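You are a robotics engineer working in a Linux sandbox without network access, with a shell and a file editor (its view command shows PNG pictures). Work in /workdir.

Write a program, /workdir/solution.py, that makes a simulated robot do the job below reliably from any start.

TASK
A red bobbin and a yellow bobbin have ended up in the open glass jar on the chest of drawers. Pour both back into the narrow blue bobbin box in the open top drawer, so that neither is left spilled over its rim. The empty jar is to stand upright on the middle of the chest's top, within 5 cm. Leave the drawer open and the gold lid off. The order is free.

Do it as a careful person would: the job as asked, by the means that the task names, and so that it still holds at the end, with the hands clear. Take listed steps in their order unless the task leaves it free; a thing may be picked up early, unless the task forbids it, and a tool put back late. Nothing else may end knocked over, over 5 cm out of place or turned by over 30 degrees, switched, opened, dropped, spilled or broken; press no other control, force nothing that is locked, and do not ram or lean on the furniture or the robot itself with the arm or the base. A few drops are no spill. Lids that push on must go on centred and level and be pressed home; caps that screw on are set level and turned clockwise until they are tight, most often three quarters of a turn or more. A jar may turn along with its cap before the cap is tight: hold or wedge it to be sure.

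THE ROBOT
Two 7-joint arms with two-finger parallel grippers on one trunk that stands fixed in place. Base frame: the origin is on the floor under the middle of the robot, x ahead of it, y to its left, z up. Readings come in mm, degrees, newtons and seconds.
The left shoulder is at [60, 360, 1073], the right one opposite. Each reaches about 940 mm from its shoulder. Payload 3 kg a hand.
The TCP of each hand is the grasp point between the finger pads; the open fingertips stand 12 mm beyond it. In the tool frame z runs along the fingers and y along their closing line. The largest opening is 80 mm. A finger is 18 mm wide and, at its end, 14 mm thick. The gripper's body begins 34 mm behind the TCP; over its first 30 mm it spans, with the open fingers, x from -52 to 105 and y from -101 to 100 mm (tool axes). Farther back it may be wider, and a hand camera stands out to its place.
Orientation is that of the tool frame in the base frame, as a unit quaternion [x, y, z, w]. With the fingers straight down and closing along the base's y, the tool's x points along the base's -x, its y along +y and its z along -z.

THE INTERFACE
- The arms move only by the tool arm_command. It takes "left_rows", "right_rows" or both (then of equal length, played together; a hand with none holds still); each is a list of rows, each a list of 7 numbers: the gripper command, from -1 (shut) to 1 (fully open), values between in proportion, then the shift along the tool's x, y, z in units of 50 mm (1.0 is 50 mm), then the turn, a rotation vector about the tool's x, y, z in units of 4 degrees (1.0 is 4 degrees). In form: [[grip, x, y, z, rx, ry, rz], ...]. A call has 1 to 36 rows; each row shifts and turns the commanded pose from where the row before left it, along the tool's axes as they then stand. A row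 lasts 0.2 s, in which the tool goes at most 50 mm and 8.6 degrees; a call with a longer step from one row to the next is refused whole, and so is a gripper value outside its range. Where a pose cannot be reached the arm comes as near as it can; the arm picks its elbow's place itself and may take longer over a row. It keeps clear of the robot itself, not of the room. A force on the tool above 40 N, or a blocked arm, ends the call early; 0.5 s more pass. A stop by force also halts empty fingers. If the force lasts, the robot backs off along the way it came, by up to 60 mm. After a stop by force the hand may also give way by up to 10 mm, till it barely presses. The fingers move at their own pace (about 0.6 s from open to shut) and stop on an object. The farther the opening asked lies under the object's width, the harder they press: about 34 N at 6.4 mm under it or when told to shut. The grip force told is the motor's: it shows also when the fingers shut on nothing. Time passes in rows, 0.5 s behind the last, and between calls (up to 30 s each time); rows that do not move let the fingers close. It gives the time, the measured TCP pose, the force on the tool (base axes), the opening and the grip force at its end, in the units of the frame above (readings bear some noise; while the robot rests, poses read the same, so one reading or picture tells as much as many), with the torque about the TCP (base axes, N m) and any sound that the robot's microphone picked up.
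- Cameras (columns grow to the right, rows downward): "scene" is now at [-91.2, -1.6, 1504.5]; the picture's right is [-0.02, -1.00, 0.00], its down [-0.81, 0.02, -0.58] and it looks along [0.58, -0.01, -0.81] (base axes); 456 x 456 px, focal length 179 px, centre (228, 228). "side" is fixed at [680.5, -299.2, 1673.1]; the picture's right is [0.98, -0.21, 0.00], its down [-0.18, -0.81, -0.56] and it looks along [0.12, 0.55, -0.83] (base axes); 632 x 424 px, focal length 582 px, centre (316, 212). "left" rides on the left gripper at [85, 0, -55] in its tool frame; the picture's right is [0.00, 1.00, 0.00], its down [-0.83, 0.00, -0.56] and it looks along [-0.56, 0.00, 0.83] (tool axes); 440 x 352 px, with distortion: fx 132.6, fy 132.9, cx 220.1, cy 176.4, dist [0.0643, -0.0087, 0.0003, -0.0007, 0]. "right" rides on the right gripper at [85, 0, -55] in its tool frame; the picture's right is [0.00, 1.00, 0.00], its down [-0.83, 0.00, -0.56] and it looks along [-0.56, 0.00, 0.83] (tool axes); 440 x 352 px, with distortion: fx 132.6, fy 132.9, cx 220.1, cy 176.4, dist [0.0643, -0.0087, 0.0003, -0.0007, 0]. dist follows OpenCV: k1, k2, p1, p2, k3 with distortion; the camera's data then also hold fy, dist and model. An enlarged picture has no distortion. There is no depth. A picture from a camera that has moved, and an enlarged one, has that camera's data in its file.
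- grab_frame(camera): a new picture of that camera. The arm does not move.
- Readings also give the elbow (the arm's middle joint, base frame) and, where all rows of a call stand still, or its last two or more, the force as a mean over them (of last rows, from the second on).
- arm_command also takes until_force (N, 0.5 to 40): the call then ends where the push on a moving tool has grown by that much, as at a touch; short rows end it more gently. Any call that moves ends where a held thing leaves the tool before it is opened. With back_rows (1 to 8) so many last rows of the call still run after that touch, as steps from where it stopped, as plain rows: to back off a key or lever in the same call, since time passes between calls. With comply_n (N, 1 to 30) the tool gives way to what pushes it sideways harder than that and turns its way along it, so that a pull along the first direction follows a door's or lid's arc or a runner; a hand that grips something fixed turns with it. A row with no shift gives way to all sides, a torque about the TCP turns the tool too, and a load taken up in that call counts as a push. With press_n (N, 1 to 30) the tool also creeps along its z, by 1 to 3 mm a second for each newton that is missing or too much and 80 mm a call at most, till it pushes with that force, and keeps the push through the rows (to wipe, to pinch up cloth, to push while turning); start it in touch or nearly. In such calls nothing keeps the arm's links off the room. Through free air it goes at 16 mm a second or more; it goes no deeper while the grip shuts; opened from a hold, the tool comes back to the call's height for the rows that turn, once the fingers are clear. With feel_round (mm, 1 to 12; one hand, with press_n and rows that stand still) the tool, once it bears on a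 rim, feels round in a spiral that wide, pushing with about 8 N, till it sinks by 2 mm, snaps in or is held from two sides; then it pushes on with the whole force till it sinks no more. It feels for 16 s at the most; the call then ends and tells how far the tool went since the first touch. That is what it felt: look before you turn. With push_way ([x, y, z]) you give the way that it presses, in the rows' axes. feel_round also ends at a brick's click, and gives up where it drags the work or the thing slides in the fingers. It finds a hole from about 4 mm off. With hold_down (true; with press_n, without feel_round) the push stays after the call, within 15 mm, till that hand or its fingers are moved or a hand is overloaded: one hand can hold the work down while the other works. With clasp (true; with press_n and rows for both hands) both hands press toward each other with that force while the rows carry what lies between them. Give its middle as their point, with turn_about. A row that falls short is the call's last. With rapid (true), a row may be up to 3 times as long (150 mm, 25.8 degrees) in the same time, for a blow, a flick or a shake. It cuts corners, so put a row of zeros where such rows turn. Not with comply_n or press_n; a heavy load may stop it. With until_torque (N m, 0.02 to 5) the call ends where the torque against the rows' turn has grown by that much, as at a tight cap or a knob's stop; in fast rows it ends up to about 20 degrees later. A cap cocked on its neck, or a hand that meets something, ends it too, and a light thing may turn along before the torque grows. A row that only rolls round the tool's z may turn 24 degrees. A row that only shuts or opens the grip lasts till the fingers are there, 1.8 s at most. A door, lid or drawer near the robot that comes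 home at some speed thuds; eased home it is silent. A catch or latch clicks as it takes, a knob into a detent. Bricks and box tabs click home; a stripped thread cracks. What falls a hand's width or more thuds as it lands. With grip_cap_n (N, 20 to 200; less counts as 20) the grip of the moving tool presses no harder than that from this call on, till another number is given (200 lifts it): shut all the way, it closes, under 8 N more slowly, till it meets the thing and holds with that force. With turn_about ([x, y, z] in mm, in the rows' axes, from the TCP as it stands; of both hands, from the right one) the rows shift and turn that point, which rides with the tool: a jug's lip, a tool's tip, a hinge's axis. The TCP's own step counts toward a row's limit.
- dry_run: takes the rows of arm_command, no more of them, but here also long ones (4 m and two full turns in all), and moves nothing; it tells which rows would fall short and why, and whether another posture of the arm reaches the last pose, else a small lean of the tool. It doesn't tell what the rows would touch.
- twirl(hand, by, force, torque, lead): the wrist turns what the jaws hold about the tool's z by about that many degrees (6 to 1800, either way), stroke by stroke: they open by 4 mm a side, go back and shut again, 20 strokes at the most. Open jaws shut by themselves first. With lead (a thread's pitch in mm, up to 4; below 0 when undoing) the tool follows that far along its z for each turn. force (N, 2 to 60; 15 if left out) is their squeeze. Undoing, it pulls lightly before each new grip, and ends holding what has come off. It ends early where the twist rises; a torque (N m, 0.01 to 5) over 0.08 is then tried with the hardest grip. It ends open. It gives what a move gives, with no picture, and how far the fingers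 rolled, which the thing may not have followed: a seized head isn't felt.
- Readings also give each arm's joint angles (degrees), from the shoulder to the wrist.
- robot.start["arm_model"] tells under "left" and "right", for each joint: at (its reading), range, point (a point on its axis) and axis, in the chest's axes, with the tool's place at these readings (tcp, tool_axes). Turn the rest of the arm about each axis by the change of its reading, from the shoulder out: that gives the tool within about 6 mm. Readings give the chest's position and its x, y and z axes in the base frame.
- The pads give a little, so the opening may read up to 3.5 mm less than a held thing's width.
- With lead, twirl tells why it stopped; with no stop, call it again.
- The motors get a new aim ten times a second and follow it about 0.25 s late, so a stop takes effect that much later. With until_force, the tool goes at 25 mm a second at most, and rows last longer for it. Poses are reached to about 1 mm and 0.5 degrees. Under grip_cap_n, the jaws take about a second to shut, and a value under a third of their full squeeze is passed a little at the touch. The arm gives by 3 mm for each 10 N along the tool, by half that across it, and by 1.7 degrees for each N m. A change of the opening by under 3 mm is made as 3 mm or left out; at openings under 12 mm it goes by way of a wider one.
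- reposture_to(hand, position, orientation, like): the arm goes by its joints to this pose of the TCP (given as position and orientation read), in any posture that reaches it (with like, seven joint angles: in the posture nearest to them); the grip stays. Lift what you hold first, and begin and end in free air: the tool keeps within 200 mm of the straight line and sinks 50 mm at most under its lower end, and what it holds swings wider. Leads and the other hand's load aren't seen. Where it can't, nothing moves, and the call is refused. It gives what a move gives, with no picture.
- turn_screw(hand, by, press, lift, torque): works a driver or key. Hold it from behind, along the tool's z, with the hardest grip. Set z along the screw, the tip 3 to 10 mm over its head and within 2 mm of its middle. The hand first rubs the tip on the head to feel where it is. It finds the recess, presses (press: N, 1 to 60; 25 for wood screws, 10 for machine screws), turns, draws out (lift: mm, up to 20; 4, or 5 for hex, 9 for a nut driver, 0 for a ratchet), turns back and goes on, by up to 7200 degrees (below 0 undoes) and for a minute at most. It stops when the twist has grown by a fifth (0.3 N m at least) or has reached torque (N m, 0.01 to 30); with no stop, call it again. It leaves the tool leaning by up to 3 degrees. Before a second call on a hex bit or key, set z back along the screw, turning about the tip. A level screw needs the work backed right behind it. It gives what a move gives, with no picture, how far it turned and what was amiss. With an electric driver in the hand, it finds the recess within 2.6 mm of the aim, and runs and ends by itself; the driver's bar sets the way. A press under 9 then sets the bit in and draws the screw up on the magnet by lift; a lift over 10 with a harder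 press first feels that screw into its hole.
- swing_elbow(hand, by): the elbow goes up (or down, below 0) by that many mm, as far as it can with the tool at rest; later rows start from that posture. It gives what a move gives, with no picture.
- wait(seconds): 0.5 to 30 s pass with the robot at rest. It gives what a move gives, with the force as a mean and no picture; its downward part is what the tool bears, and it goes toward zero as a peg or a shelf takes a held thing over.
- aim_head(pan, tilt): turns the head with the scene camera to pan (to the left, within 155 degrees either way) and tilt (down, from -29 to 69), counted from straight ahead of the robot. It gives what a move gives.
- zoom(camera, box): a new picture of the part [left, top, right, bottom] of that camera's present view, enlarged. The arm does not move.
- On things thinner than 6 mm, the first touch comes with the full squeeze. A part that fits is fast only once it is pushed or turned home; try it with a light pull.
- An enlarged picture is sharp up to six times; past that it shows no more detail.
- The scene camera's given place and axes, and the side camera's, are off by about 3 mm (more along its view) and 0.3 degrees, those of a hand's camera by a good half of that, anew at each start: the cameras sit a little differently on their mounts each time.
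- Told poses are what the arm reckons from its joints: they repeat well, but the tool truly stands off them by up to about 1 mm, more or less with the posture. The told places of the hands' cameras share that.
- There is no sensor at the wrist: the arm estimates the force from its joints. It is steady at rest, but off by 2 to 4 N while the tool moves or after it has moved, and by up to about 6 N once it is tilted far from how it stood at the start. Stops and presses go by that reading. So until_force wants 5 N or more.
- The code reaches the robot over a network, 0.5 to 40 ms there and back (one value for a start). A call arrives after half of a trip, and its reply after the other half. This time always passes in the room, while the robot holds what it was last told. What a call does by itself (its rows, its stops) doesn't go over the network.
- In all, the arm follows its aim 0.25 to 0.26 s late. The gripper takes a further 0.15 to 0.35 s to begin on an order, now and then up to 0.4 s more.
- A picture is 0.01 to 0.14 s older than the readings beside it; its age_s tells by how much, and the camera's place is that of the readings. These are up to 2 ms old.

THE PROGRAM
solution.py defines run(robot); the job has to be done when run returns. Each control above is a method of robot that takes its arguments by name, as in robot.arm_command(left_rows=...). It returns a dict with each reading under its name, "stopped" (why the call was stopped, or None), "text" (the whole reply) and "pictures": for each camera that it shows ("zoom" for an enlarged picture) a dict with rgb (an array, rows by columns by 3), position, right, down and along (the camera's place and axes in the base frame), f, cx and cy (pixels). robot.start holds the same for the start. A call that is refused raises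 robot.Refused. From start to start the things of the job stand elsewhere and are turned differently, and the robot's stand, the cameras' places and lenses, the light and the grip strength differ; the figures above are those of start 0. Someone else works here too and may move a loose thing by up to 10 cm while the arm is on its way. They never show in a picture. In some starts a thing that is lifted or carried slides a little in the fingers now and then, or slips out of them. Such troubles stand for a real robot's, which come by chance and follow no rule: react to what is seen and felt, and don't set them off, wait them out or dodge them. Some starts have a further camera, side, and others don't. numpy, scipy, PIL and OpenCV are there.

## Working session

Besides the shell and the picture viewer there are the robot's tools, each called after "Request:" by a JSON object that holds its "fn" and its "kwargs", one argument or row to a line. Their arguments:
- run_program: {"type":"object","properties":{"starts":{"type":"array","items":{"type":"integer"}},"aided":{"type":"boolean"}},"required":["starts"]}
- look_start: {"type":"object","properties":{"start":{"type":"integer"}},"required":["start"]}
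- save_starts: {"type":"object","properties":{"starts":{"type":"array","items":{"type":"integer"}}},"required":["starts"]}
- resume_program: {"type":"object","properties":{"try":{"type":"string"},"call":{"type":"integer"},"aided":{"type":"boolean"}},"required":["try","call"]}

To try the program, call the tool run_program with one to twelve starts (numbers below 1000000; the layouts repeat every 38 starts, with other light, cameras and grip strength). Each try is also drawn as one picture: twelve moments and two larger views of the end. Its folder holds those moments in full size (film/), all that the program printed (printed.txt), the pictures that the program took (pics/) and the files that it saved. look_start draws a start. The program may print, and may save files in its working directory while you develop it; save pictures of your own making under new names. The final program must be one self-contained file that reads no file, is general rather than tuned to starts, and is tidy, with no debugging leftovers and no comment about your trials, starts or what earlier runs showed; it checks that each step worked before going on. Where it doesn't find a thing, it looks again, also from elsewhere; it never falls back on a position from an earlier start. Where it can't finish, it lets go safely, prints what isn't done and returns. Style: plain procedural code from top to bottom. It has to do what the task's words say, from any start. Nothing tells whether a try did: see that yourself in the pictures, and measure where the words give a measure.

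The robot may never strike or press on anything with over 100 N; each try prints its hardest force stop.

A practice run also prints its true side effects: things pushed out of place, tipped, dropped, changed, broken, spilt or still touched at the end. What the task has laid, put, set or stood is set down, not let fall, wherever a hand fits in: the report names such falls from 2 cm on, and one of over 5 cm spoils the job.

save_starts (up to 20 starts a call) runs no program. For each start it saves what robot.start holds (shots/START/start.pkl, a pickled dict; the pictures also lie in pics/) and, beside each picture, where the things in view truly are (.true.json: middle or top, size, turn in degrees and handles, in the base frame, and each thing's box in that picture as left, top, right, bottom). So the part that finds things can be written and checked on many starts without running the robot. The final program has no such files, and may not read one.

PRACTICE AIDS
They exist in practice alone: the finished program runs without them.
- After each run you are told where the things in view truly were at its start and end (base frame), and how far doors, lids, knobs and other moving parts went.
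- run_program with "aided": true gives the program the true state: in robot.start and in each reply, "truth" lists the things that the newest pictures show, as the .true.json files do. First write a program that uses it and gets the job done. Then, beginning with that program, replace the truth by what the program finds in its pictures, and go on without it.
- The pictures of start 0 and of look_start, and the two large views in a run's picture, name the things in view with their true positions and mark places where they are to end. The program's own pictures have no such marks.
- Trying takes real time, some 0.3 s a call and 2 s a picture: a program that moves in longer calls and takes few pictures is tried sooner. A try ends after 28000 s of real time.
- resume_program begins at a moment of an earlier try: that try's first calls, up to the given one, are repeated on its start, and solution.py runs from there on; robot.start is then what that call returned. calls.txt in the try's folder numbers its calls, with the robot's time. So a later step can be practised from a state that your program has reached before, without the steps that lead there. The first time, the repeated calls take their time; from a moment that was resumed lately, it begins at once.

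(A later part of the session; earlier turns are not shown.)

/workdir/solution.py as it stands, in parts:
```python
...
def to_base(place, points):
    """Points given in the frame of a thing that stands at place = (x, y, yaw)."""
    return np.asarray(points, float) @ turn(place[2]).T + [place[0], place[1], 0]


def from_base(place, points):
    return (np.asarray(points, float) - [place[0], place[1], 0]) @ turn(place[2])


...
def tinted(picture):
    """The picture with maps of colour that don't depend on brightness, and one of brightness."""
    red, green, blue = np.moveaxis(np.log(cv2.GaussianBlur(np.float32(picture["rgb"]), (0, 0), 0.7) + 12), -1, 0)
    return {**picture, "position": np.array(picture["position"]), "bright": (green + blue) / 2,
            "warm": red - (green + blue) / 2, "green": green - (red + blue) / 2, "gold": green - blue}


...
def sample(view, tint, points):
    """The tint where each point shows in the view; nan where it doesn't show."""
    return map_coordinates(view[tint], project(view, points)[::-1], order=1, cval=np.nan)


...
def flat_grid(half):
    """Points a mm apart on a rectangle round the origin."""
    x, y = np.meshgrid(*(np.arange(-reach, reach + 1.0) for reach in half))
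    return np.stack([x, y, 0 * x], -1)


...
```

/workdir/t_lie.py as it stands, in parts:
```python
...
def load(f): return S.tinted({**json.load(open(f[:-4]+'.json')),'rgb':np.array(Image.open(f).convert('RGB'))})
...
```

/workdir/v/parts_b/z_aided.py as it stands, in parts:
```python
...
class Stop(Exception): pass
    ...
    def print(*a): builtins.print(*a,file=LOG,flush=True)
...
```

```bash
cd /workdir && sed -n 418,790p solution.py
```

```text
def find_lying_jar(view, middle):
    """The place of a jar that lies near a point of a floor, by its ring and the green outline of its body."""
    def score(places):
        mouths, axes = lying(places, middle[2])
        spine = mouths[:, None] - np.arange(30, 90, 8)[:, None] * axes[:, None, :, 2]
        across = unit(np.cross(axes[:, None, :, 2], view["position"] - spine))
        inner, outer = (sample(view, "green", np.hstack([spine - radius * across, spine + radius * across]))
                        for radius in (JAR_RADIUS - 3, JAR_RADIUS + 3))
        return ring_score(view, mouths, axes) + contrast(inner - outer, 0.06) / 2
    return search(score, (*middle[:2], 180), (52, 52, 175), (4, 4, 10), rounds=4)


def hold_with(slide):
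    """The jar's pose in the tool frame, for rows of its slide (x, y, z, pitch) from where it was grasped."""
    rotation = flip(turn(0, GRASP_PITCH + 90 + slide[..., 3], 180))
    return apply(rotation, GRASP_MOUTH) + slide[..., :3], rotation


def find_slide(view, tool):
    """The held jar's slide. A ring that faces the camera fits two pitches; the smaller is the likelier."""
    def score(slides):
        return ring_score(view, *jar_at(tool, hold_with(slides))) - np.abs(slides[:, 3]) / 1000
    return search(score, (-12, 0, 0, 4), (30, 3, 18, 24), (3, 3, 3, 8), rounds=4)


def flat_grid(half):
    """Points a mm apart on a rectangle round the origin."""
    x, y = np.meshgrid(*(np.arange(-reach, reach + 1.0) for reach in half))
    return np.stack([x, y, 0 * x], -1)


def tinted_spots(view, tint, grid, full, radius, count):
    """The points of the grid where a disc has most of a tint beyond the rest, and what share of full that is."""
    values = sample(view, tint, grid)
    share = np.clip(np.nan_to_num(values - np.nanmedian(values)) / full, 0, 1)
    share = cv2.morphologyEx(share, cv2.MORPH_CLOSE, cv2.getStructuringElement(cv2.MORPH_ELLIPSE, (7, 7)))
    disc = cv2.getStructuringElement(cv2.MORPH_ELLIPSE, (2 * radius + 1,) * 2)
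    spots = []
    for _ in range(count):
        filled = cv2.filter2D(share, -1, disc / disc.sum(), borderType=cv2.BORDER_CONSTANT)
        _, best, _, (column, row) = cv2.minMaxLoc(filled)
        spots.append((grid[row, column], best))
        cv2.circle(share, (column, row), radius * 3 // 2, 0, -1)
    return spots


def find_bobbins(view, box):
    """How many bobbins lie side by side in the box, and where the plainest of them is."""
    grid = to_base(box, flat_grid(BOX_IN) + BOX_RIM_Z * UP)
    spots = tinted_spots(view, "warm", grid, 0.2, 9, 2)
    # Two that stand on edge show both threads, however close together they are.
    warm, gold = (tint - np.median(tint) for tint in (sample(view, "warm", grid), sample(view, "gold", grid)))
    both_threads = min(np.sum(warm - gold > 0.5), np.sum(gold > 0.6)) > 80
    return 2 if both_threads else sum(share > 0.55 for _, share in spots), spots[0][0]


# ---------------------------------------------------------------- moving
# "now" is a dict that always holds the robot's newest readings.

def note(now, reading):
    """Keep the readings of a move, which must not have been stopped."""
    now.update(reading)
    if reading["stopped"]:
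        raise Setback(reading["stopped"])


def tool_pose(now, hand="left"):
    return np.array(now[hand + "_position"], float), Rotation.from_quat(now[hand + "_orientation"]).as_matrix()


def rows_through(pose, poses, grip, step, spin):
    """Rows that lead from a pose through others, at most step mm and spin degrees a row."""
    rows = []
    for goal in poses:
        shift, twist = goal[0] - pose[0], Rotation.from_matrix(pose[1].T @ goal[1]).as_rotvec(degrees=True)
        count = int(np.ceil(max(1, np.linalg.norm(shift) / step - 0.1, np.linalg.norm(twist) / spin - 0.1)))
        for k in range(count):
            axes = pose[1] @ Rotation.from_rotvec(twist * k / count, degrees=True).as_matrix()
            rows.append([grip, *(shift @ axes / count / 50).tolist(), *(twist / count / 4).tolist()])
        pose = goal
    return rows


def move(robot, now, poses, grip, step=35.0, spin=6.0, hand="left"):
    """Move a tool through the poses."""
    rows = rows_through(tool_pose(now, hand), poses, grip, step, spin)
    for first in range(0, len(rows), 36):
        note(now, robot.arm_command(**{hand + "_rows": rows[first:first + 36]}))
    if np.linalg.norm(tool_pose(now, hand)[0] - poses[-1][0]) > 15:
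        raise Setback("the arm fell short of its aim")


def lower(robot, now, most):
    """Lower what the hand holds straight down; tell whether it has come to bear on something."""
    position, rotation = tool_pose(now)
    rows = rows_through((position, rotation), [(position - most * UP, rotation)], SHUT, most / 14, 1)
    now.update(robot.arm_command(left_rows=rows, until_force=6))
    return bool(now["stopped"])


def set_fingers(robot, now, grip):
    note(now, robot.arm_command(left_rows=[[grip, 0, 0, 0, 0, 0, 0]] * 2))


def jar_path(hold, states):
    """The tool's poses that take the held jar through the states."""
    counts = [int(1 + np.abs(b - a)[3:].max() // 10) for a, b in zip(states, states[1:])]
    return [tool_for(jar_pose(state), hold) for state in states[:1] + blend(states, counts)]


def take_posture(robot, now, pose, joints):
    """Go to a pose through free air, in the posture nearest to the joint angles."""
    note(now, robot.reposture_to(hand="left", position=pose[0].tolist(), like=list(map(float, joints)),
                                 orientation=Rotation.from_matrix(pose[1]).as_quat().tolist()))


def swing_to(robot, now, joints):
    """Take another posture, in steps so that the tool stays where it is."""
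    pose, first = tool_pose(now), np.array(now["left_joint angles"])
    for between in blend([first, joints], [int(1 + np.abs(joints - first).max() // 25)]):
        take_posture(robot, now, pose, between)


def retrace(robot, now, path):
    """Go back to the start of a path from its pose that is nearest, and try again if stopped."""
    for tries_left in (2, 1, 0):
        position, rotation = tool_pose(now)
        apart = [np.linalg.norm(position - pose[0]) + 200 * np.linalg.norm(rotation - pose[1]) for pose in path]
        try:
            return move(robot, now, path[np.argmin(apart)::-1], SHUT, step=25, spin=5)
        except Setback:
            if not tries_left:
                raise


# ---------------------------------------------------------------- the steps of the job

def upright(spot, above=0.0, behind=0.0):
    """The state of a jar that is upright over a spot of the top, with the hand at its side."""
    lip = np.r_[spot[:2], TOP_Z + JAR_HEIGHT + above] + (NECK_RADIUS - behind) * turn(GRASP_HEADING)[:, 0]
    return np.r_[lip, GRASP_HEADING, 0, 0]


def beside(spot, above=0.0, behind=0.0):
    """The tool's pose for grasping a jar that stands on a spot, raised and drawn back."""
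    return tool_for(jar_pose(upright(spot, above, behind)), hold_with(np.zeros(4)))


def holds_jar(now, by_body=False):
    """Whether the fingers' opening fits the jar, or with by_body its body rather than its neck."""
    return (65 if by_body else 45) < now["left_opening"] < 77


def see_hold(view, now):
    """The jar's pose in the tool frame."""
    slide, score = find_slide(view, tool_pose(now))
    if score < 0.25 or not holds_jar(now):
        raise Setback("the jar isn't seen in the fingers")
    return hold_with(slide)


def withdraw(robot, now):
    """Open the hand and draw it back and up from the top."""
    set_fingers(robot, now, OPEN)
    position, rotation = tool_pose(now)
    back = turn(GRASP_HEADING)[:, 0] * -65
    move(robot, now, [(position + back, rotation), (position + 1.6 * back + 80 * UP, rotation)], OPEN, step=15)


def survey(robot, now):
    """Look down on the drawer and give the places of the chest and of the box."""
    move(robot, now, [(RIGHT_REST, tool_pose(now, "right")[1])], OPEN, step=45, hand="right")
    if now["left_position"][2] < 975:
        withdraw(robot, now)
    for spot in DRAWER_LOOKOUTS:
        take_posture(robot, now, (spot, turn(0, 180)), POSTURE_DOWN)
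        view = look(robot)
        chest, chest_score = find_chest(view)
        box, box_score = find_box(view, np.r_[to_base(chest, DRAWER_MIDDLE)[:2], 0], (160, 280))
        if chest_score > 0.25 and box_score > 0.3:
            return chest, box
    raise Setback("the chest with the box in its drawer isn't seen")


def seek_jar(robot, now, chest):
    """Search the top part by part, from one lookout after the other, and give the jar's spot."""
    for spot in TOP_LOOKOUTS:
        take_posture(robot, now, (spot, beside(spot)[1]), POSTURE_LEVEL)
        view = look(robot)
        for part in to_base(chest, TOP_PARTS):
            jar, score = find_jar(enlarge(robot, view, part, 250), part, (130, 200))
            if score > RING_SEEN:
                return jar
    raise Setback("no upright jar is seen on the chest")


def set_down(robot, now, spot):
    """Lower the held jar onto a spot of the top until it is seen to stand level there."""
    for _ in range(5):
        hold = see_hold(look(robot), now)
        mouth, axes = jar_at(tool_pose(now), hold)
        if mouth[2] < TOP_Z + JAR_HEIGHT + 6 and axes[2, 2] > np.cos(np.radians(8)):
            return
        move(robot, now, [tool_for(jar_pose(upright(spot, LIFT)), hold)], SHUT)
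        move(robot, now, [tool_for(jar_pose(upright(spot, 15)), see_hold(look(robot), now))], SHUT, step=15)
        lower(robot, now, 28)


def pick_jar(robot, now, chest):
    """Grasp the jar from the side and lift it. Look at each step of the way, since it may be moved,
    and begin again if it slides down in the fingers."""
    jar = seek_jar(robot, now, chest)
    for _ in range(6):
        for above, behind, step, leeway in ((80, 110, 35, 20), (0, 65, 25, 12), (0, 0, 10, 10)):
            move(robot, now, [beside(jar, above, behind)], OPEN, step)
            seen, score = find_jar(look(robot), jar, (120, 120))
            if score < RING_SEEN or np.linalg.norm(seen - jar) > leeway:
                break
            jar = seen
        else:
            move(robot, now, [beside(jar)], OPEN, step=5)
            set_fingers(robot, now, SHUT)
            now.update(robot.arm_command(left_rows=rows_through(tool_pose(now), [beside(jar, LIFT)], SHUT, 10, 5)))
            if holds_jar(now, by_body=True):
                return see_hold(look(robot), now)
            if holds_jar(now):
                set_down(robot, now, jar)
        if not above:
            withdraw(robot, now)
        jar = seen if score >= RING_SEEN else seek_jar(robot, now, chest)
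    raise Setback("the jar can't be taken")


def refit_pour(robot, now, arm, chest, box, choice):
    """Look at the held jar and the box from near by, and fit the pour to them."""
    if not holds_jar(now, by_body=True):
        raise Setback("the jar has slid down in the fingers")
    view = look(robot)
    hold = see_hold(view, now)
    seen, score = find_box(without_jar(view, jar_at(tool_pose(now), hold)), box, (110, 110))
    along, across, _ = np.abs(from_base(box, seen))
    # A faint find may lack both ends of the box: it confirms the place, but doesn't better it.
    plain = score > 0.28
    if score < 0.1 or max(across, abs(seen[2] - box[2])) > 15 or along > (15 if plain else 40):
        raise Setback("the box isn't where it was")
    box = seen if plain else box
    return hold, box, plan_pour(arm, hold, chest, box, near=choice)


def pour_route(choice, chest, box):
    """The states of the way in and of the pour, and those of the way back, which lies a little higher."""
    way_in, pour = ([state[0] for state in states] for states in pour_states(choice[None], chest, box))
    return way_in, pour, way_in[-1:] + [state + [0, 0, 12, 0, 0, 0] for state in pour]


def tip_out(robot, now, hold, pour, shake):
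    """Tilt the jar slowly over the box, and shake it to help a bobbin past its shoulder."""
    move(robot, now, [tool_for(jar_pose(pour[0]), hold)], SHUT, step=12, spin=3)
    sway = np.r_[shake * turn(pour[0][3])[:, 0], 0, 0, 0]
    for states in (pour[:-1], pour[-2:]):
        move(robot, now, jar_path(hold, states), SHUT, step=6, spin=1.5)
        middle = states[-1] + [0, 0, 2, 0, 0, 0]
        move(robot, now, jar_path(hold, [middle] + [middle + sway, middle - sway] * 3 + [middle]), SHUT)


def jar_is_empty(robot, now):
    """Look into the held jar through its mouth."""
    view = look(robot)
    mouth, axes = jar_at(tool_pose(now), see_hold(view, now))
    grid = flat_grid((23, 23))
    grid[np.linalg.norm(grid, axis=-1) > 23] = np.nan
    return tinted_spots(view, "warm", (grid - RING_DEPTH * UP) @ axes.T + mouth, 0.15, 4, 1)[0][1] < 0.3


def pour_bobbins(robot, now, arm, hold, chest, box, choice):
    """Take the jar into the drawer, pour, and bring it out again; tell whether it is seen to be empty."""
    way_in, pour, way_back = pour_route(choice, chest, box)
    lifted = upright(jar_at(tool_pose(now), hold)[0], LIFT)
    move(robot, now, jar_path(hold, [lifted, HALFWAY, way_in[0]]), SHUT)
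    joints = np.array(now["left_joint angles"])
    try:
        swing_to(robot, now, station_posture(arm, tool_for(jar_pose(way_in[:1]), hold), choice[0], choice[-1])[0])
        move(robot, now, jar_path(hold, way_in[:2]), SHUT)
        hold, box, choice = refit_pour(robot, now, arm, chest, box, choice)
        way_in, pour, way_back = pour_route(choice, chest, box)
        move(robot, now, jar_path(hold, way_in[1:]), SHUT, step=30)
        for shake in (5, 7, 9):
            hold, box, choice = refit_pour(robot, now, arm, chest, box, choice)
            way_in, pour, way_back = pour_route(choice, chest, box)
            tip_out(robot, now, hold, pour, shake)
            retrace(robot, now, jar_path(hold, way_back))
            if jar_is_empty(robot, now):
                return True
        return False
    finally:
        retrace(robot, now, jar_path(hold, way_in + way_back[1:]))
        swing_to(robot, now, joints)
        move(robot, now, jar_path(hold, [way_in[0], HALFWAY]), SHUT)


def stand_jar(robot, now, chest):
    """Set the held jar down on the middle of the top, let go, and see that it stands there."""
    set_down(robot, now, chest)
    withdraw(robot, now)
    jar, score = find_jar(look(robot), chest, (120, 120))
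    if score < RING_SEEN or np.linalg.norm(jar - chest[:2]) > 35:
        raise Setback("the jar isn't seen upright on the middle of the top")


def see_bobbins(robot, now, box):
    """Look into the box from above, and again from aside unless both bobbins show. Give its place,
    how many bobbins lie side by side in it, and where the plainest of them is."""
    for aside in (0, -100):
        take_posture(robot, now, (np.array([box[0] + 30, box[1] + aside, 1020]), turn(0, 180)), POSTURE_DOWN)
        view = enlarge(robot, look(robot), np.r_[box[:2], BOX_RIM_Z], 110)
        box, score = find_box(view, box, (50, 50))
        if score < 0.25:
            raise Setback("the box isn't where it was")
        count, spot = find_bobbins(view, box)
        if count == 2:
            break
    return box, count, spot


def stroke_bobbin(robot, now, arm, chest, box, spot):
    """Draw the shut fingertips over a bobbin just above the rim, to push it off one that lies under it."""
    posture, path = plan_stroke(arm, chest, box, spot)
    move(robot, now, path[:1], SHUT)
    joints = np.array(now["left_joint angles"])
    swing_to(robot, now, posture)
    try:
        move(robot, now, path[1:4], SHUT, step=25)
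        move(robot, now, path[4:], SHUT, step=4)
    finally:
        retrace(robot, now, path[:4])
        swing_to(robot, now, joints)


def run(robot):
    now, arm = dict(robot.start), arm_model(robot.start)
    emptied, stood, stroked, inside = False, False, False, 0
    # After a setback, a jar still in the hand is stood first. The last two attempts only put things in order.
    for attempts_left in range(7, -1, -1):
        try:
            if not holds_jar(now):
                chest, box = survey(robot, now)
                if attempts_left > 1 and not (emptied and stood):
                    choice = None if emptied else plan_pour(arm, hold_with(np.zeros(4)), chest, box)
                    stood = False
                    hold = pick_jar(robot, now, chest)
                    emptied = emptied or pour_bobbins(robot, now, arm, hold, chest, box, choice)
            if holds_jar(now):
                stand_jar(robot, now, chest)
                stood = True
            box, inside, spot = see_bobbins(robot, now, box)
            if emptied and inside == 1 and not stroked:
                stroked = True
                stroke_bobbin(robot, now, arm, chest, box, spot)
                box, inside, spot = see_bobbins(robot, now, box)
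            if stood and (emptied or inside == 2):
                break
        except (Setback, robot.Refused) as setback:
            print("Setback:", setback)
            now.update(robot.wait(seconds=1))
            if now["left_position"][2] < TOP_Z:
                print("The hand can't be drawn out of the drawer.")
                break
    if holds_jar(now) and lower(robot, now, 140):
        robot.arm_command(left_rows=[[OPEN, 0, 0, 0, 0, 0, 0]] * 2)
    if inside < 2:
        print(f"Not done: {inside} of the two bobbins seen lying in the box.")
    if not stood:
        print("Not done: the jar doesn't stand on the middle of the top.")
```

```bash
cd /workdir && cat parts/x8.py parts/x9.py parts/y_dev.py t_lie.py; ls runs | tail -80
```

```text
_run = run
def run(robot):
    now, arm = dict(robot.start), arm_model(robot.start)
    now.update(robot.wait(seconds=1))
    chest, box = survey(robot, now)
    t = [t for t in robot.grab_frame(camera="left")["truth"] if t["name"] == "button jar"][0]
    h = (t["yaw"] + 90) % 360
    lip = np.array(t["centre"]) + 46.5 * turn(h)[:, 0] - 28 * UP
    hold = hold_with(np.zeros(4))
    g = np.r_[lip + 3 * UP, h, 90, 0]
    near = g + [0, 0, 70, 0, 0, 0]
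    high = np.r_[lip[:2], 940, h, 75, 0]
    st = np.r_[STATION, h, 75, 0]
    move(robot, now, [tool_for(jar_pose(st), hold)], OPEN)
    joints = np.array(now["left_joint angles"])
    swing_to(robot, now, station_posture(arm, tool_for(jar_pose(st[None]), hold), h, 0.6)[0])
    move(robot, now, jar_path(hold, [st, high, near]), OPEN, step=25)
    look(robot)
    move(robot, now, jar_path(hold, [near, g]), OPEN, step=6)
    set_fingers(robot, now, SHUT)
    look(robot)
    move(robot, now, jar_path(hold, [g, near, high, st]), SHUT, step=20)
    swing_to(robot, now, joints)
    move(robot, now, jar_path(hold, [st, HALFWAY]), SHUT)
    stand_jar(robot, now, chest)
    robot.start.update(now)
    _run(robot)


def run(robot):
    import pickle
    now, arm = dict(robot.start), arm_model(robot.start)
    chest, box = survey(robot, now)
    choice = plan_pour(arm, hold_with(np.zeros(4)), chest, box)
    hold = pick_jar(robot, now, chest)
    rng = np.random.default_rng(int(now["time"] * 10) + int(box[0]))
    way_in, pour, way_back = pour_route(choice, chest, box)
    lifted = upright(jar_at(tool_pose(now), hold)[0], LIFT)
    rows = rows_through(tool_pose(now), jar_path(hold, [lifted, HALFWAY] + way_in[:2]), SHUT, 35, 6)
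    k = int(rng.integers(6, min(len(rows), 34) - 1))
    rows = rows[:k] + [[OPEN] + r[1:] for r in rows[k:k + 3]]
    now.update(robot.arm_command(left_rows=rows))
    now.update(robot.wait(seconds=4))
    at = now["left_position"]
    p, r = tool_pose(now)
    move(robot, now, [(p + 90 * UP, r)], OPEN)
    chest, box = survey(robot, now)
    out = []
    for part in to_base(chest, [(x, y, z) for x, z in ((-315, DRAWER_Z), (-60, TOP_Z)) for y in (-140, 140)]):
        take_posture(robot, now, (np.array([min(part[0] + 30, 700), part[1], 1020 if part[2] < 700 else 1150]), turn(0, 180)), POSTURE_DOWN)
        g = robot.grab_frame(camera="left")
        out.append((enlarge(robot, tinted(g["pictures"]["left"]), part, 190), g["truth"]))
    pickle.dump((chest, box, k, at, out, arm), open("spill.pkl", "wb"))


import builtins,time as _t
np.set_printoptions(precision=1,suppress=True,linewidth=200)
_L=[]
def _log(*a):
    if not _L: _L.append(open("log.txt","w"))
    builtins.print(*a,file=_L[0],flush=True)
def _wrap(name,show):
    f=globals()[name]
    def g(*a,**k):
        t=_t.time();r=f(*a,**k);_log(name,show(r,a,k),'%.1fs'%(_t.time()-t));return r
    globals()[name]=g
for _n in ('find_chest','find_box','find_jar','find_slide'): _wrap(_n,lambda r,a,k:(r[0],round(float(r[1]),2)))
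_wrap('tinted_spots',lambda r,a,k:[(p,round(s,2)) for p,s in r])
_wrap('plan_pour',lambda r,a,k:(r,np.ravel(pour_gaps(r[None],*a[:4])),np.ravel(landing(r[None],a[3]))))
_note=note
def note(now,r):
    _log('   ',r['time'],r['stopped'],np.array(r['left_position']),np.array(r['left_joint angles']),r['left_force'],r['left_opening'],[l for l in r['text'].split('\n') if l and not l.startswith(('left','right','time','chest','head'))])
    _note(now,r)
import json,glob,re,sys,pickle,time,numpy as np
from PIL import Image
from multiprocessing import Pool
import solution as S
np.set_printoptions(precision=0,suppress=True)
def load(f): return S.tinted({**json.load(open(f[:-4]+'.json')),'rgb':np.array(Image.open(f).convert('RGB'))})
def one(d):
    chest,box,_,_,out,arm=pickle.load(open(d+'/spill.pkl','rb'))
    t=[t for _,tr in out for t in tr if t['name']=='button jar'][0]
    wide=sorted(glob.glob(d+'/pics/*_left.png'))[-len(out):]
    o=f"{d[5:]} true {np.array(t['centre'])} {(t['yaw']+90)%180:.0f}:"
    H,M=[],[0]
    for k,f in enumerate(wide):
        mid,half=((-315,0,635),(165,287)) if k<2 else ((0,0,850),(205,345))
        v=load(f);grid=S.to_base(chest,S.flat_grid(half)+mid)
        for spot,share in S.tinted_spots(v,'green',grid,0.06,30,2):
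            best=max((S.find_lying_jar(S.tinted(z),spot) for z,_ in out[k//2*2:k//2*2+2]),key=lambda r:r[1])
            hit=np.linalg.norm(best[0][:2]-t['centre'][:2])<20 and abs(spot[2]+36-t['centre'][2])<5
            if hit: H.append(f'{best[1]:.2f}{S.from_base([*t["centre"][:2],t["yaw"]+90],best[0])[:2]}{(best[0][2]-t["yaw"]-90+90)%180-90:.0f}')
            else: M.append(round(float(best[1]),2))
    return o+' '+' '.join(sorted(set(H)))+f' miss {max(M)}'
with Pool(4) as p:
    for o in p.map(one,sorted(glob.glob('runs/030_*')+['runs/026_start21','runs/027_start32','runs/028_start83'])): print(o)
019_start9
020_start100
020_start101
020_start102
020_start103
020_start92
020_start93
020_start94
020_start95
020_start96
020_start97
020_start98
020_start99
021_start104
021_start105
021_start106
021_start107
021_start108
021_start109
021_start110
021_start111
021_start112
021_start113
021_start114
021_start115
022_start116
022_start117
022_start118
022_start119
022_start120
022_start121
022_start122
022_start123
022_start124
022_start125
022_start126
022_start127
023_start125
023_start83
023_start86
024_start128
024_start129
024_start130
024_start131
024_start132
024_start133
024_start134
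024_start135
024_start136
024_start137
024_start138
024_start139
025_start0
025_start1
025_start10
025_start14
025_start19
025_start21
025_start24
025_start26
025_start3
025_start32
025_start5
025_start7
026_start21
027_start32
028_start83
029_start32
030_start11
030_start12
030_start13
030_start15
030_start16
030_start17
030_start18
030_start2
030_start4
030_start6
030_start8
030_start9
```

View /workdir/v/spills.png

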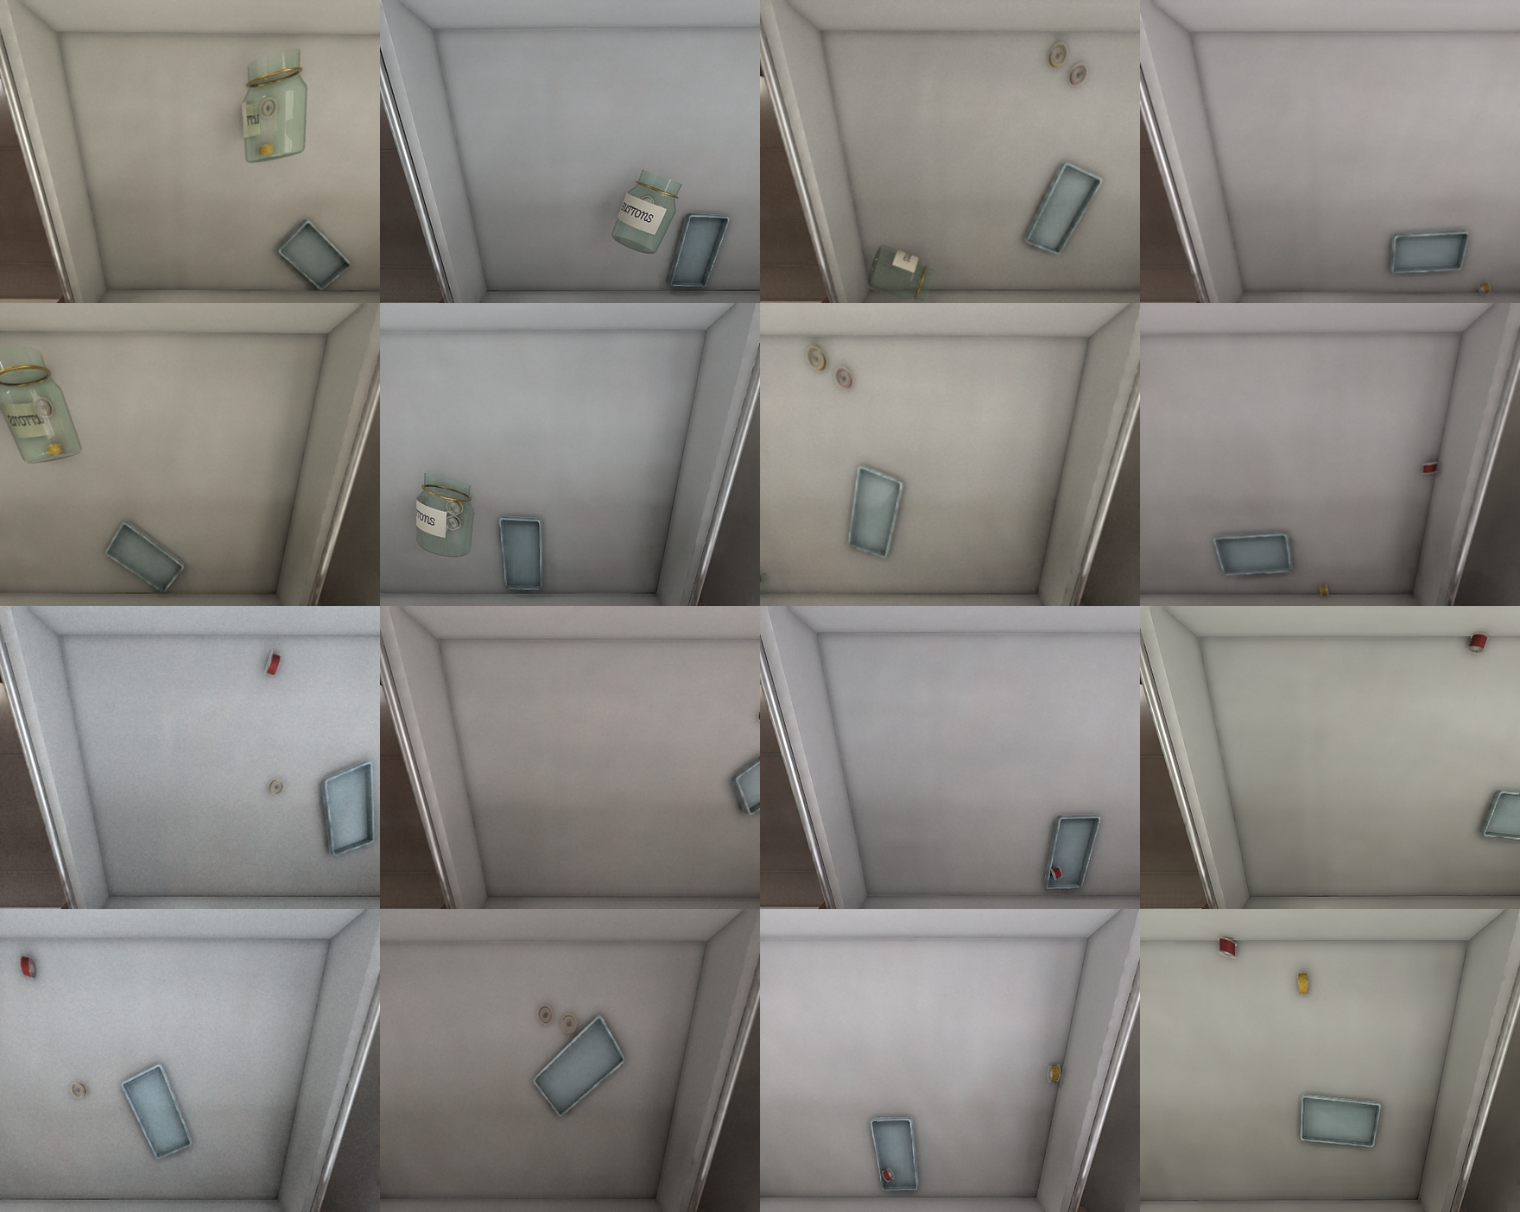

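```bash
cd /workdir && cat > t_sp0.py <<'EOF'
import glob,pickle,numpy as np
import solution as S
np.set_printoptions(precision=0,suppress=True)
for d in sorted(glob.glob('runs/02[5-9]_*')+glob.glob('runs/030_*')):
    try: chest,box,_,_,out,arm=pickle.load(open(d+'/spill.pkl','rb'))
    except Exception as e: print(d,'none'); continue
    T={}
    for _,tr in out:
        for t in tr: T[t['name']]=t
    o=d[5:]+f' n={len(out)} box {S.from_base(chest,np.r_[box[:2],0])[:2]}'
    for n,t in T.items():
        if 'bobbin' in n and 'box' not in n or 'jar' in n and 'lid' not in n:
            o+=f" | {n[:6]} {S.from_base(chest,t['centre'])}"
    print(o)
print(T.keys())
for t in T.values(): print(t)
EOF
python3 t_sp0.py
```

```text
025_start0 n=2 box [-230.   18.] | button [  0.   2. 896.] | thread [-164.  126.  646.]
025_start1 n=2 box [-297.   94.] | button [  0.  -2. 896.] | thread [-330.  -17.  641.]
025_start10 n=2 box [-235.   51.] | button [  1.  -1. 896.] | thread [-349.  282.  646.]
025_start14 n=2 box [-331.  163.] | button [  0.   2. 896.] | thread [-325.  182.  645.]
025_start19 n=2 box [-289.  163.] | button [  0.   1. 896.] | thread [-322.  137.  645.]
runs/025_start21 none
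025_start24 n=2 box [-289.  151.] | button [ -3.  -2. 896.] | thread [-440.  108.  646.]
025_start26 n=2 box [-223.   23.] | button [ -1.   0. 896.] | thread [-235.   51.  649.]
runs/025_start3 none
runs/025_start32 none
025_start5 n=2 box [-354.  150.] | button [ -2.  -1. 896.] | thread [-406.  137.  641.]
025_start7 n=2 box [-291.   20.] | button [ -0.  -1. 896.] | thread [-372.    5.  646.]
026_start21 n=2 box [-221.   66.] | button [-403.  -43.  670.] | thread [-366.  -41.  649.]
027_start32 n=2 box [-226.   62.] | button [-293.  -38.  670.] | thread [-300.  -33.  646.]
028_start83 n=2 box [-289.   23.] | button [-199. -222.  671.] | thread [-458.  -17.  641.]
runs/029_start32 none
030_start11 n=4 box [-330.  105.] | button [-205.  -17.  885.] | thread [-212.  -12.  860.]
030_start12 n=4 box [-335.  111.] | button [-127.  -36.  885.] | thread [-122.  -40.  864.]
030_start13 n=4 box [-374.   51.] | button [-235.  126.  670.] | thread [-238.  120.  648.]
030_start15 n=4 box [-303.   92.] | button [-120.   20.  885.] | thread [-119.  -11.  868.]
030_start16 n=4 box [-309.   17.] | button [-312. -254.  671.] | thread [-320. -254.  647.]
030_start17 n=4 box [-330.   90.] | button [-338. -151.  670.] | thread [-345. -140.  648.]
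030_start18 n=4 box [-283.   83.] | button [-155.    7.  885.] | thread [-158.  -28.  864.]
030_start2 n=4 box [-296.  101.] | button [-92.  26. 885.] | thread [-69.  -1. 864.]
030_start4 n=4 box [-291.   82.] | button [-435.   58.  671.] | thread [-441.   27.  647.]
030_start6 n=4 box [-290.   18.] | button [-160.   16.  885.] | thread [-186.   44.  869.]
030_start8 n=4 box [-298.  107.] | button [-111.   14.  885.] | thread [-110.  -12.  860.]
030_start9 n=4 box [-364.  237.] | button [-212.  -50.  670.] | thread [-204.  -76.  650.]
dict_keys(['button jar', 'bobbin box', 'cloth chest top', 'thread bobbin', 'jar lid', 'top cloth chest drawer'])
{'name': 'button jar', 'centre': [635.0, 221.0, 670.0], 'size': [72.0, 72.0, 93.0], 'yaw': -146.0, 'tilt': 91, 'foot_top_z': [619.0, 722.0]}
{'name': 'bobbin box', 'centre': [485.0, 506.0, 643.0], 'size': [115.0, 62.0, 16.0], 'yaw': 18.0, 'tilt': 0, 'foot_top_z': [635.0, 651.0]}
{'name': 'cloth chest top', 'top': [848.0, 270.0, 850.0], 'size': [688.0, 408.0], 'yaw': -90.0}
{'name': 'thread bobbin', 'centre': [643.0, 195.0, 650.0], 'size': [20.0, 20.0, 12.0], 'yaw': -149.0, 'tilt': 94, 'foot_top_z': [637.0, 663.0]}
{'name': 'jar lid', 'centre': [817.0, 30.0, 857.0], 'size': [61.0, 61.0, 15.0], 'yaw': -90.0, 'tilt': 0, 'foot_top_z': [850.0, 865.0]}
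{'name': 'top cloth chest drawer', 'centre': [472.0, 270.0, 684.0], 'handles': [[316.0, 445.0, 714.0], [316.0, 95.0, 714.0]], 'moves': 'slides', 'axis': [-1.0, 0.0, 0.0], 'now': 310.1, 'shut_open': [0.0, 313.0]}
```

```bash
cd /workdir && cat > t_sp1.py <<'EOF'
import glob,pickle,numpy as np,cv2
import solution as S
from PIL import Image
np.set_printoptions(precision=0,suppress=True)
rows=[]
for d in ['025_start1','025_start5','025_start7','025_start24','025_start26','028_start83','025_start19','025_start14']:
    chest,box,_,_,out,arm=pickle.load(open('runs/'+d+'/spill.pkl','rb'))
    print(d,[(t['name'][:6],S.from_base(chest,t['centre']),t['tilt']) for t in out[0][1] if 'thread' in t['name']],out[0][0]['rgb'].shape)
    ims=[]
    for (z,_),y in zip(out,(-140,140)):
        v=S.tinted(z)
        grid=S.to_base(chest,S.flat_grid((150,140))+(-315,y,643))
        w=S.sample(v,'warm',grid); w=w-np.nanmedian(w)
        b=np.nan_to_num(S.sample(v,'bright',grid))
        dog=cv2.GaussianBlur(b,(0,0),1.2)-cv2.GaussianBlur(b,(0,0),4)
        ims+= [np.clip(128+np.nan_to_num(w)*1000,0,255),np.clip(128+dog*1500,0,255)]
    rows.append(np.hstack(ims))
im=np.vstack([np.hstack(rows[i:i+1]) for i in range(8)])
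Image.fromarray(np.uint8(np.hstack([im[:len(im)//2],im[len(im)//2:]]))).resize((1900,890)).save('v/a.png')
EOF
python3 t_sp1.py
```

```text
025_start1 [('thread', array([-454.,  -44.,  646.]), 90), ('thread', array([-330.,  -17.,  641.]), 0)] (351, 440, 3)
025_start5 [('thread', array([-415.,  107.,  641.]), 0), ('thread', array([-406.,  137.,  641.]), 180)] (351, 440, 3)
025_start7 [('thread', array([-325.,   26.,  645.]), 180), ('thread', array([-372.,    5.,  646.]), 90)] (351, 440, 3)
025_start24 [('thread', array([-471.,   25.,  645.]), 90), ('thread', array([-440.,  108.,  646.]), 90)] (351, 440, 3)
025_start26 [('thread', array([-289.,   74.,  646.]), 90), ('thread', array([-235.,   51.,  649.]), 90)] (351, 440, 3)
028_start83 [('thread', array([-441.,   11.,  641.]), 0), ('thread', array([-458.,  -17.,  641.]), 0)] (351, 440, 3)
025_start19 [('thread', array([-333.,  158.,  650.]), 90), ('thread', array([-322.,  137.,  645.]), 180)] (351, 440, 3)
025_start14 [('thread', array([-348.,  185.,  650.]), 90), ('thread', array([-325.,  182.,  645.]), 0)] (351, 440, 3)
```

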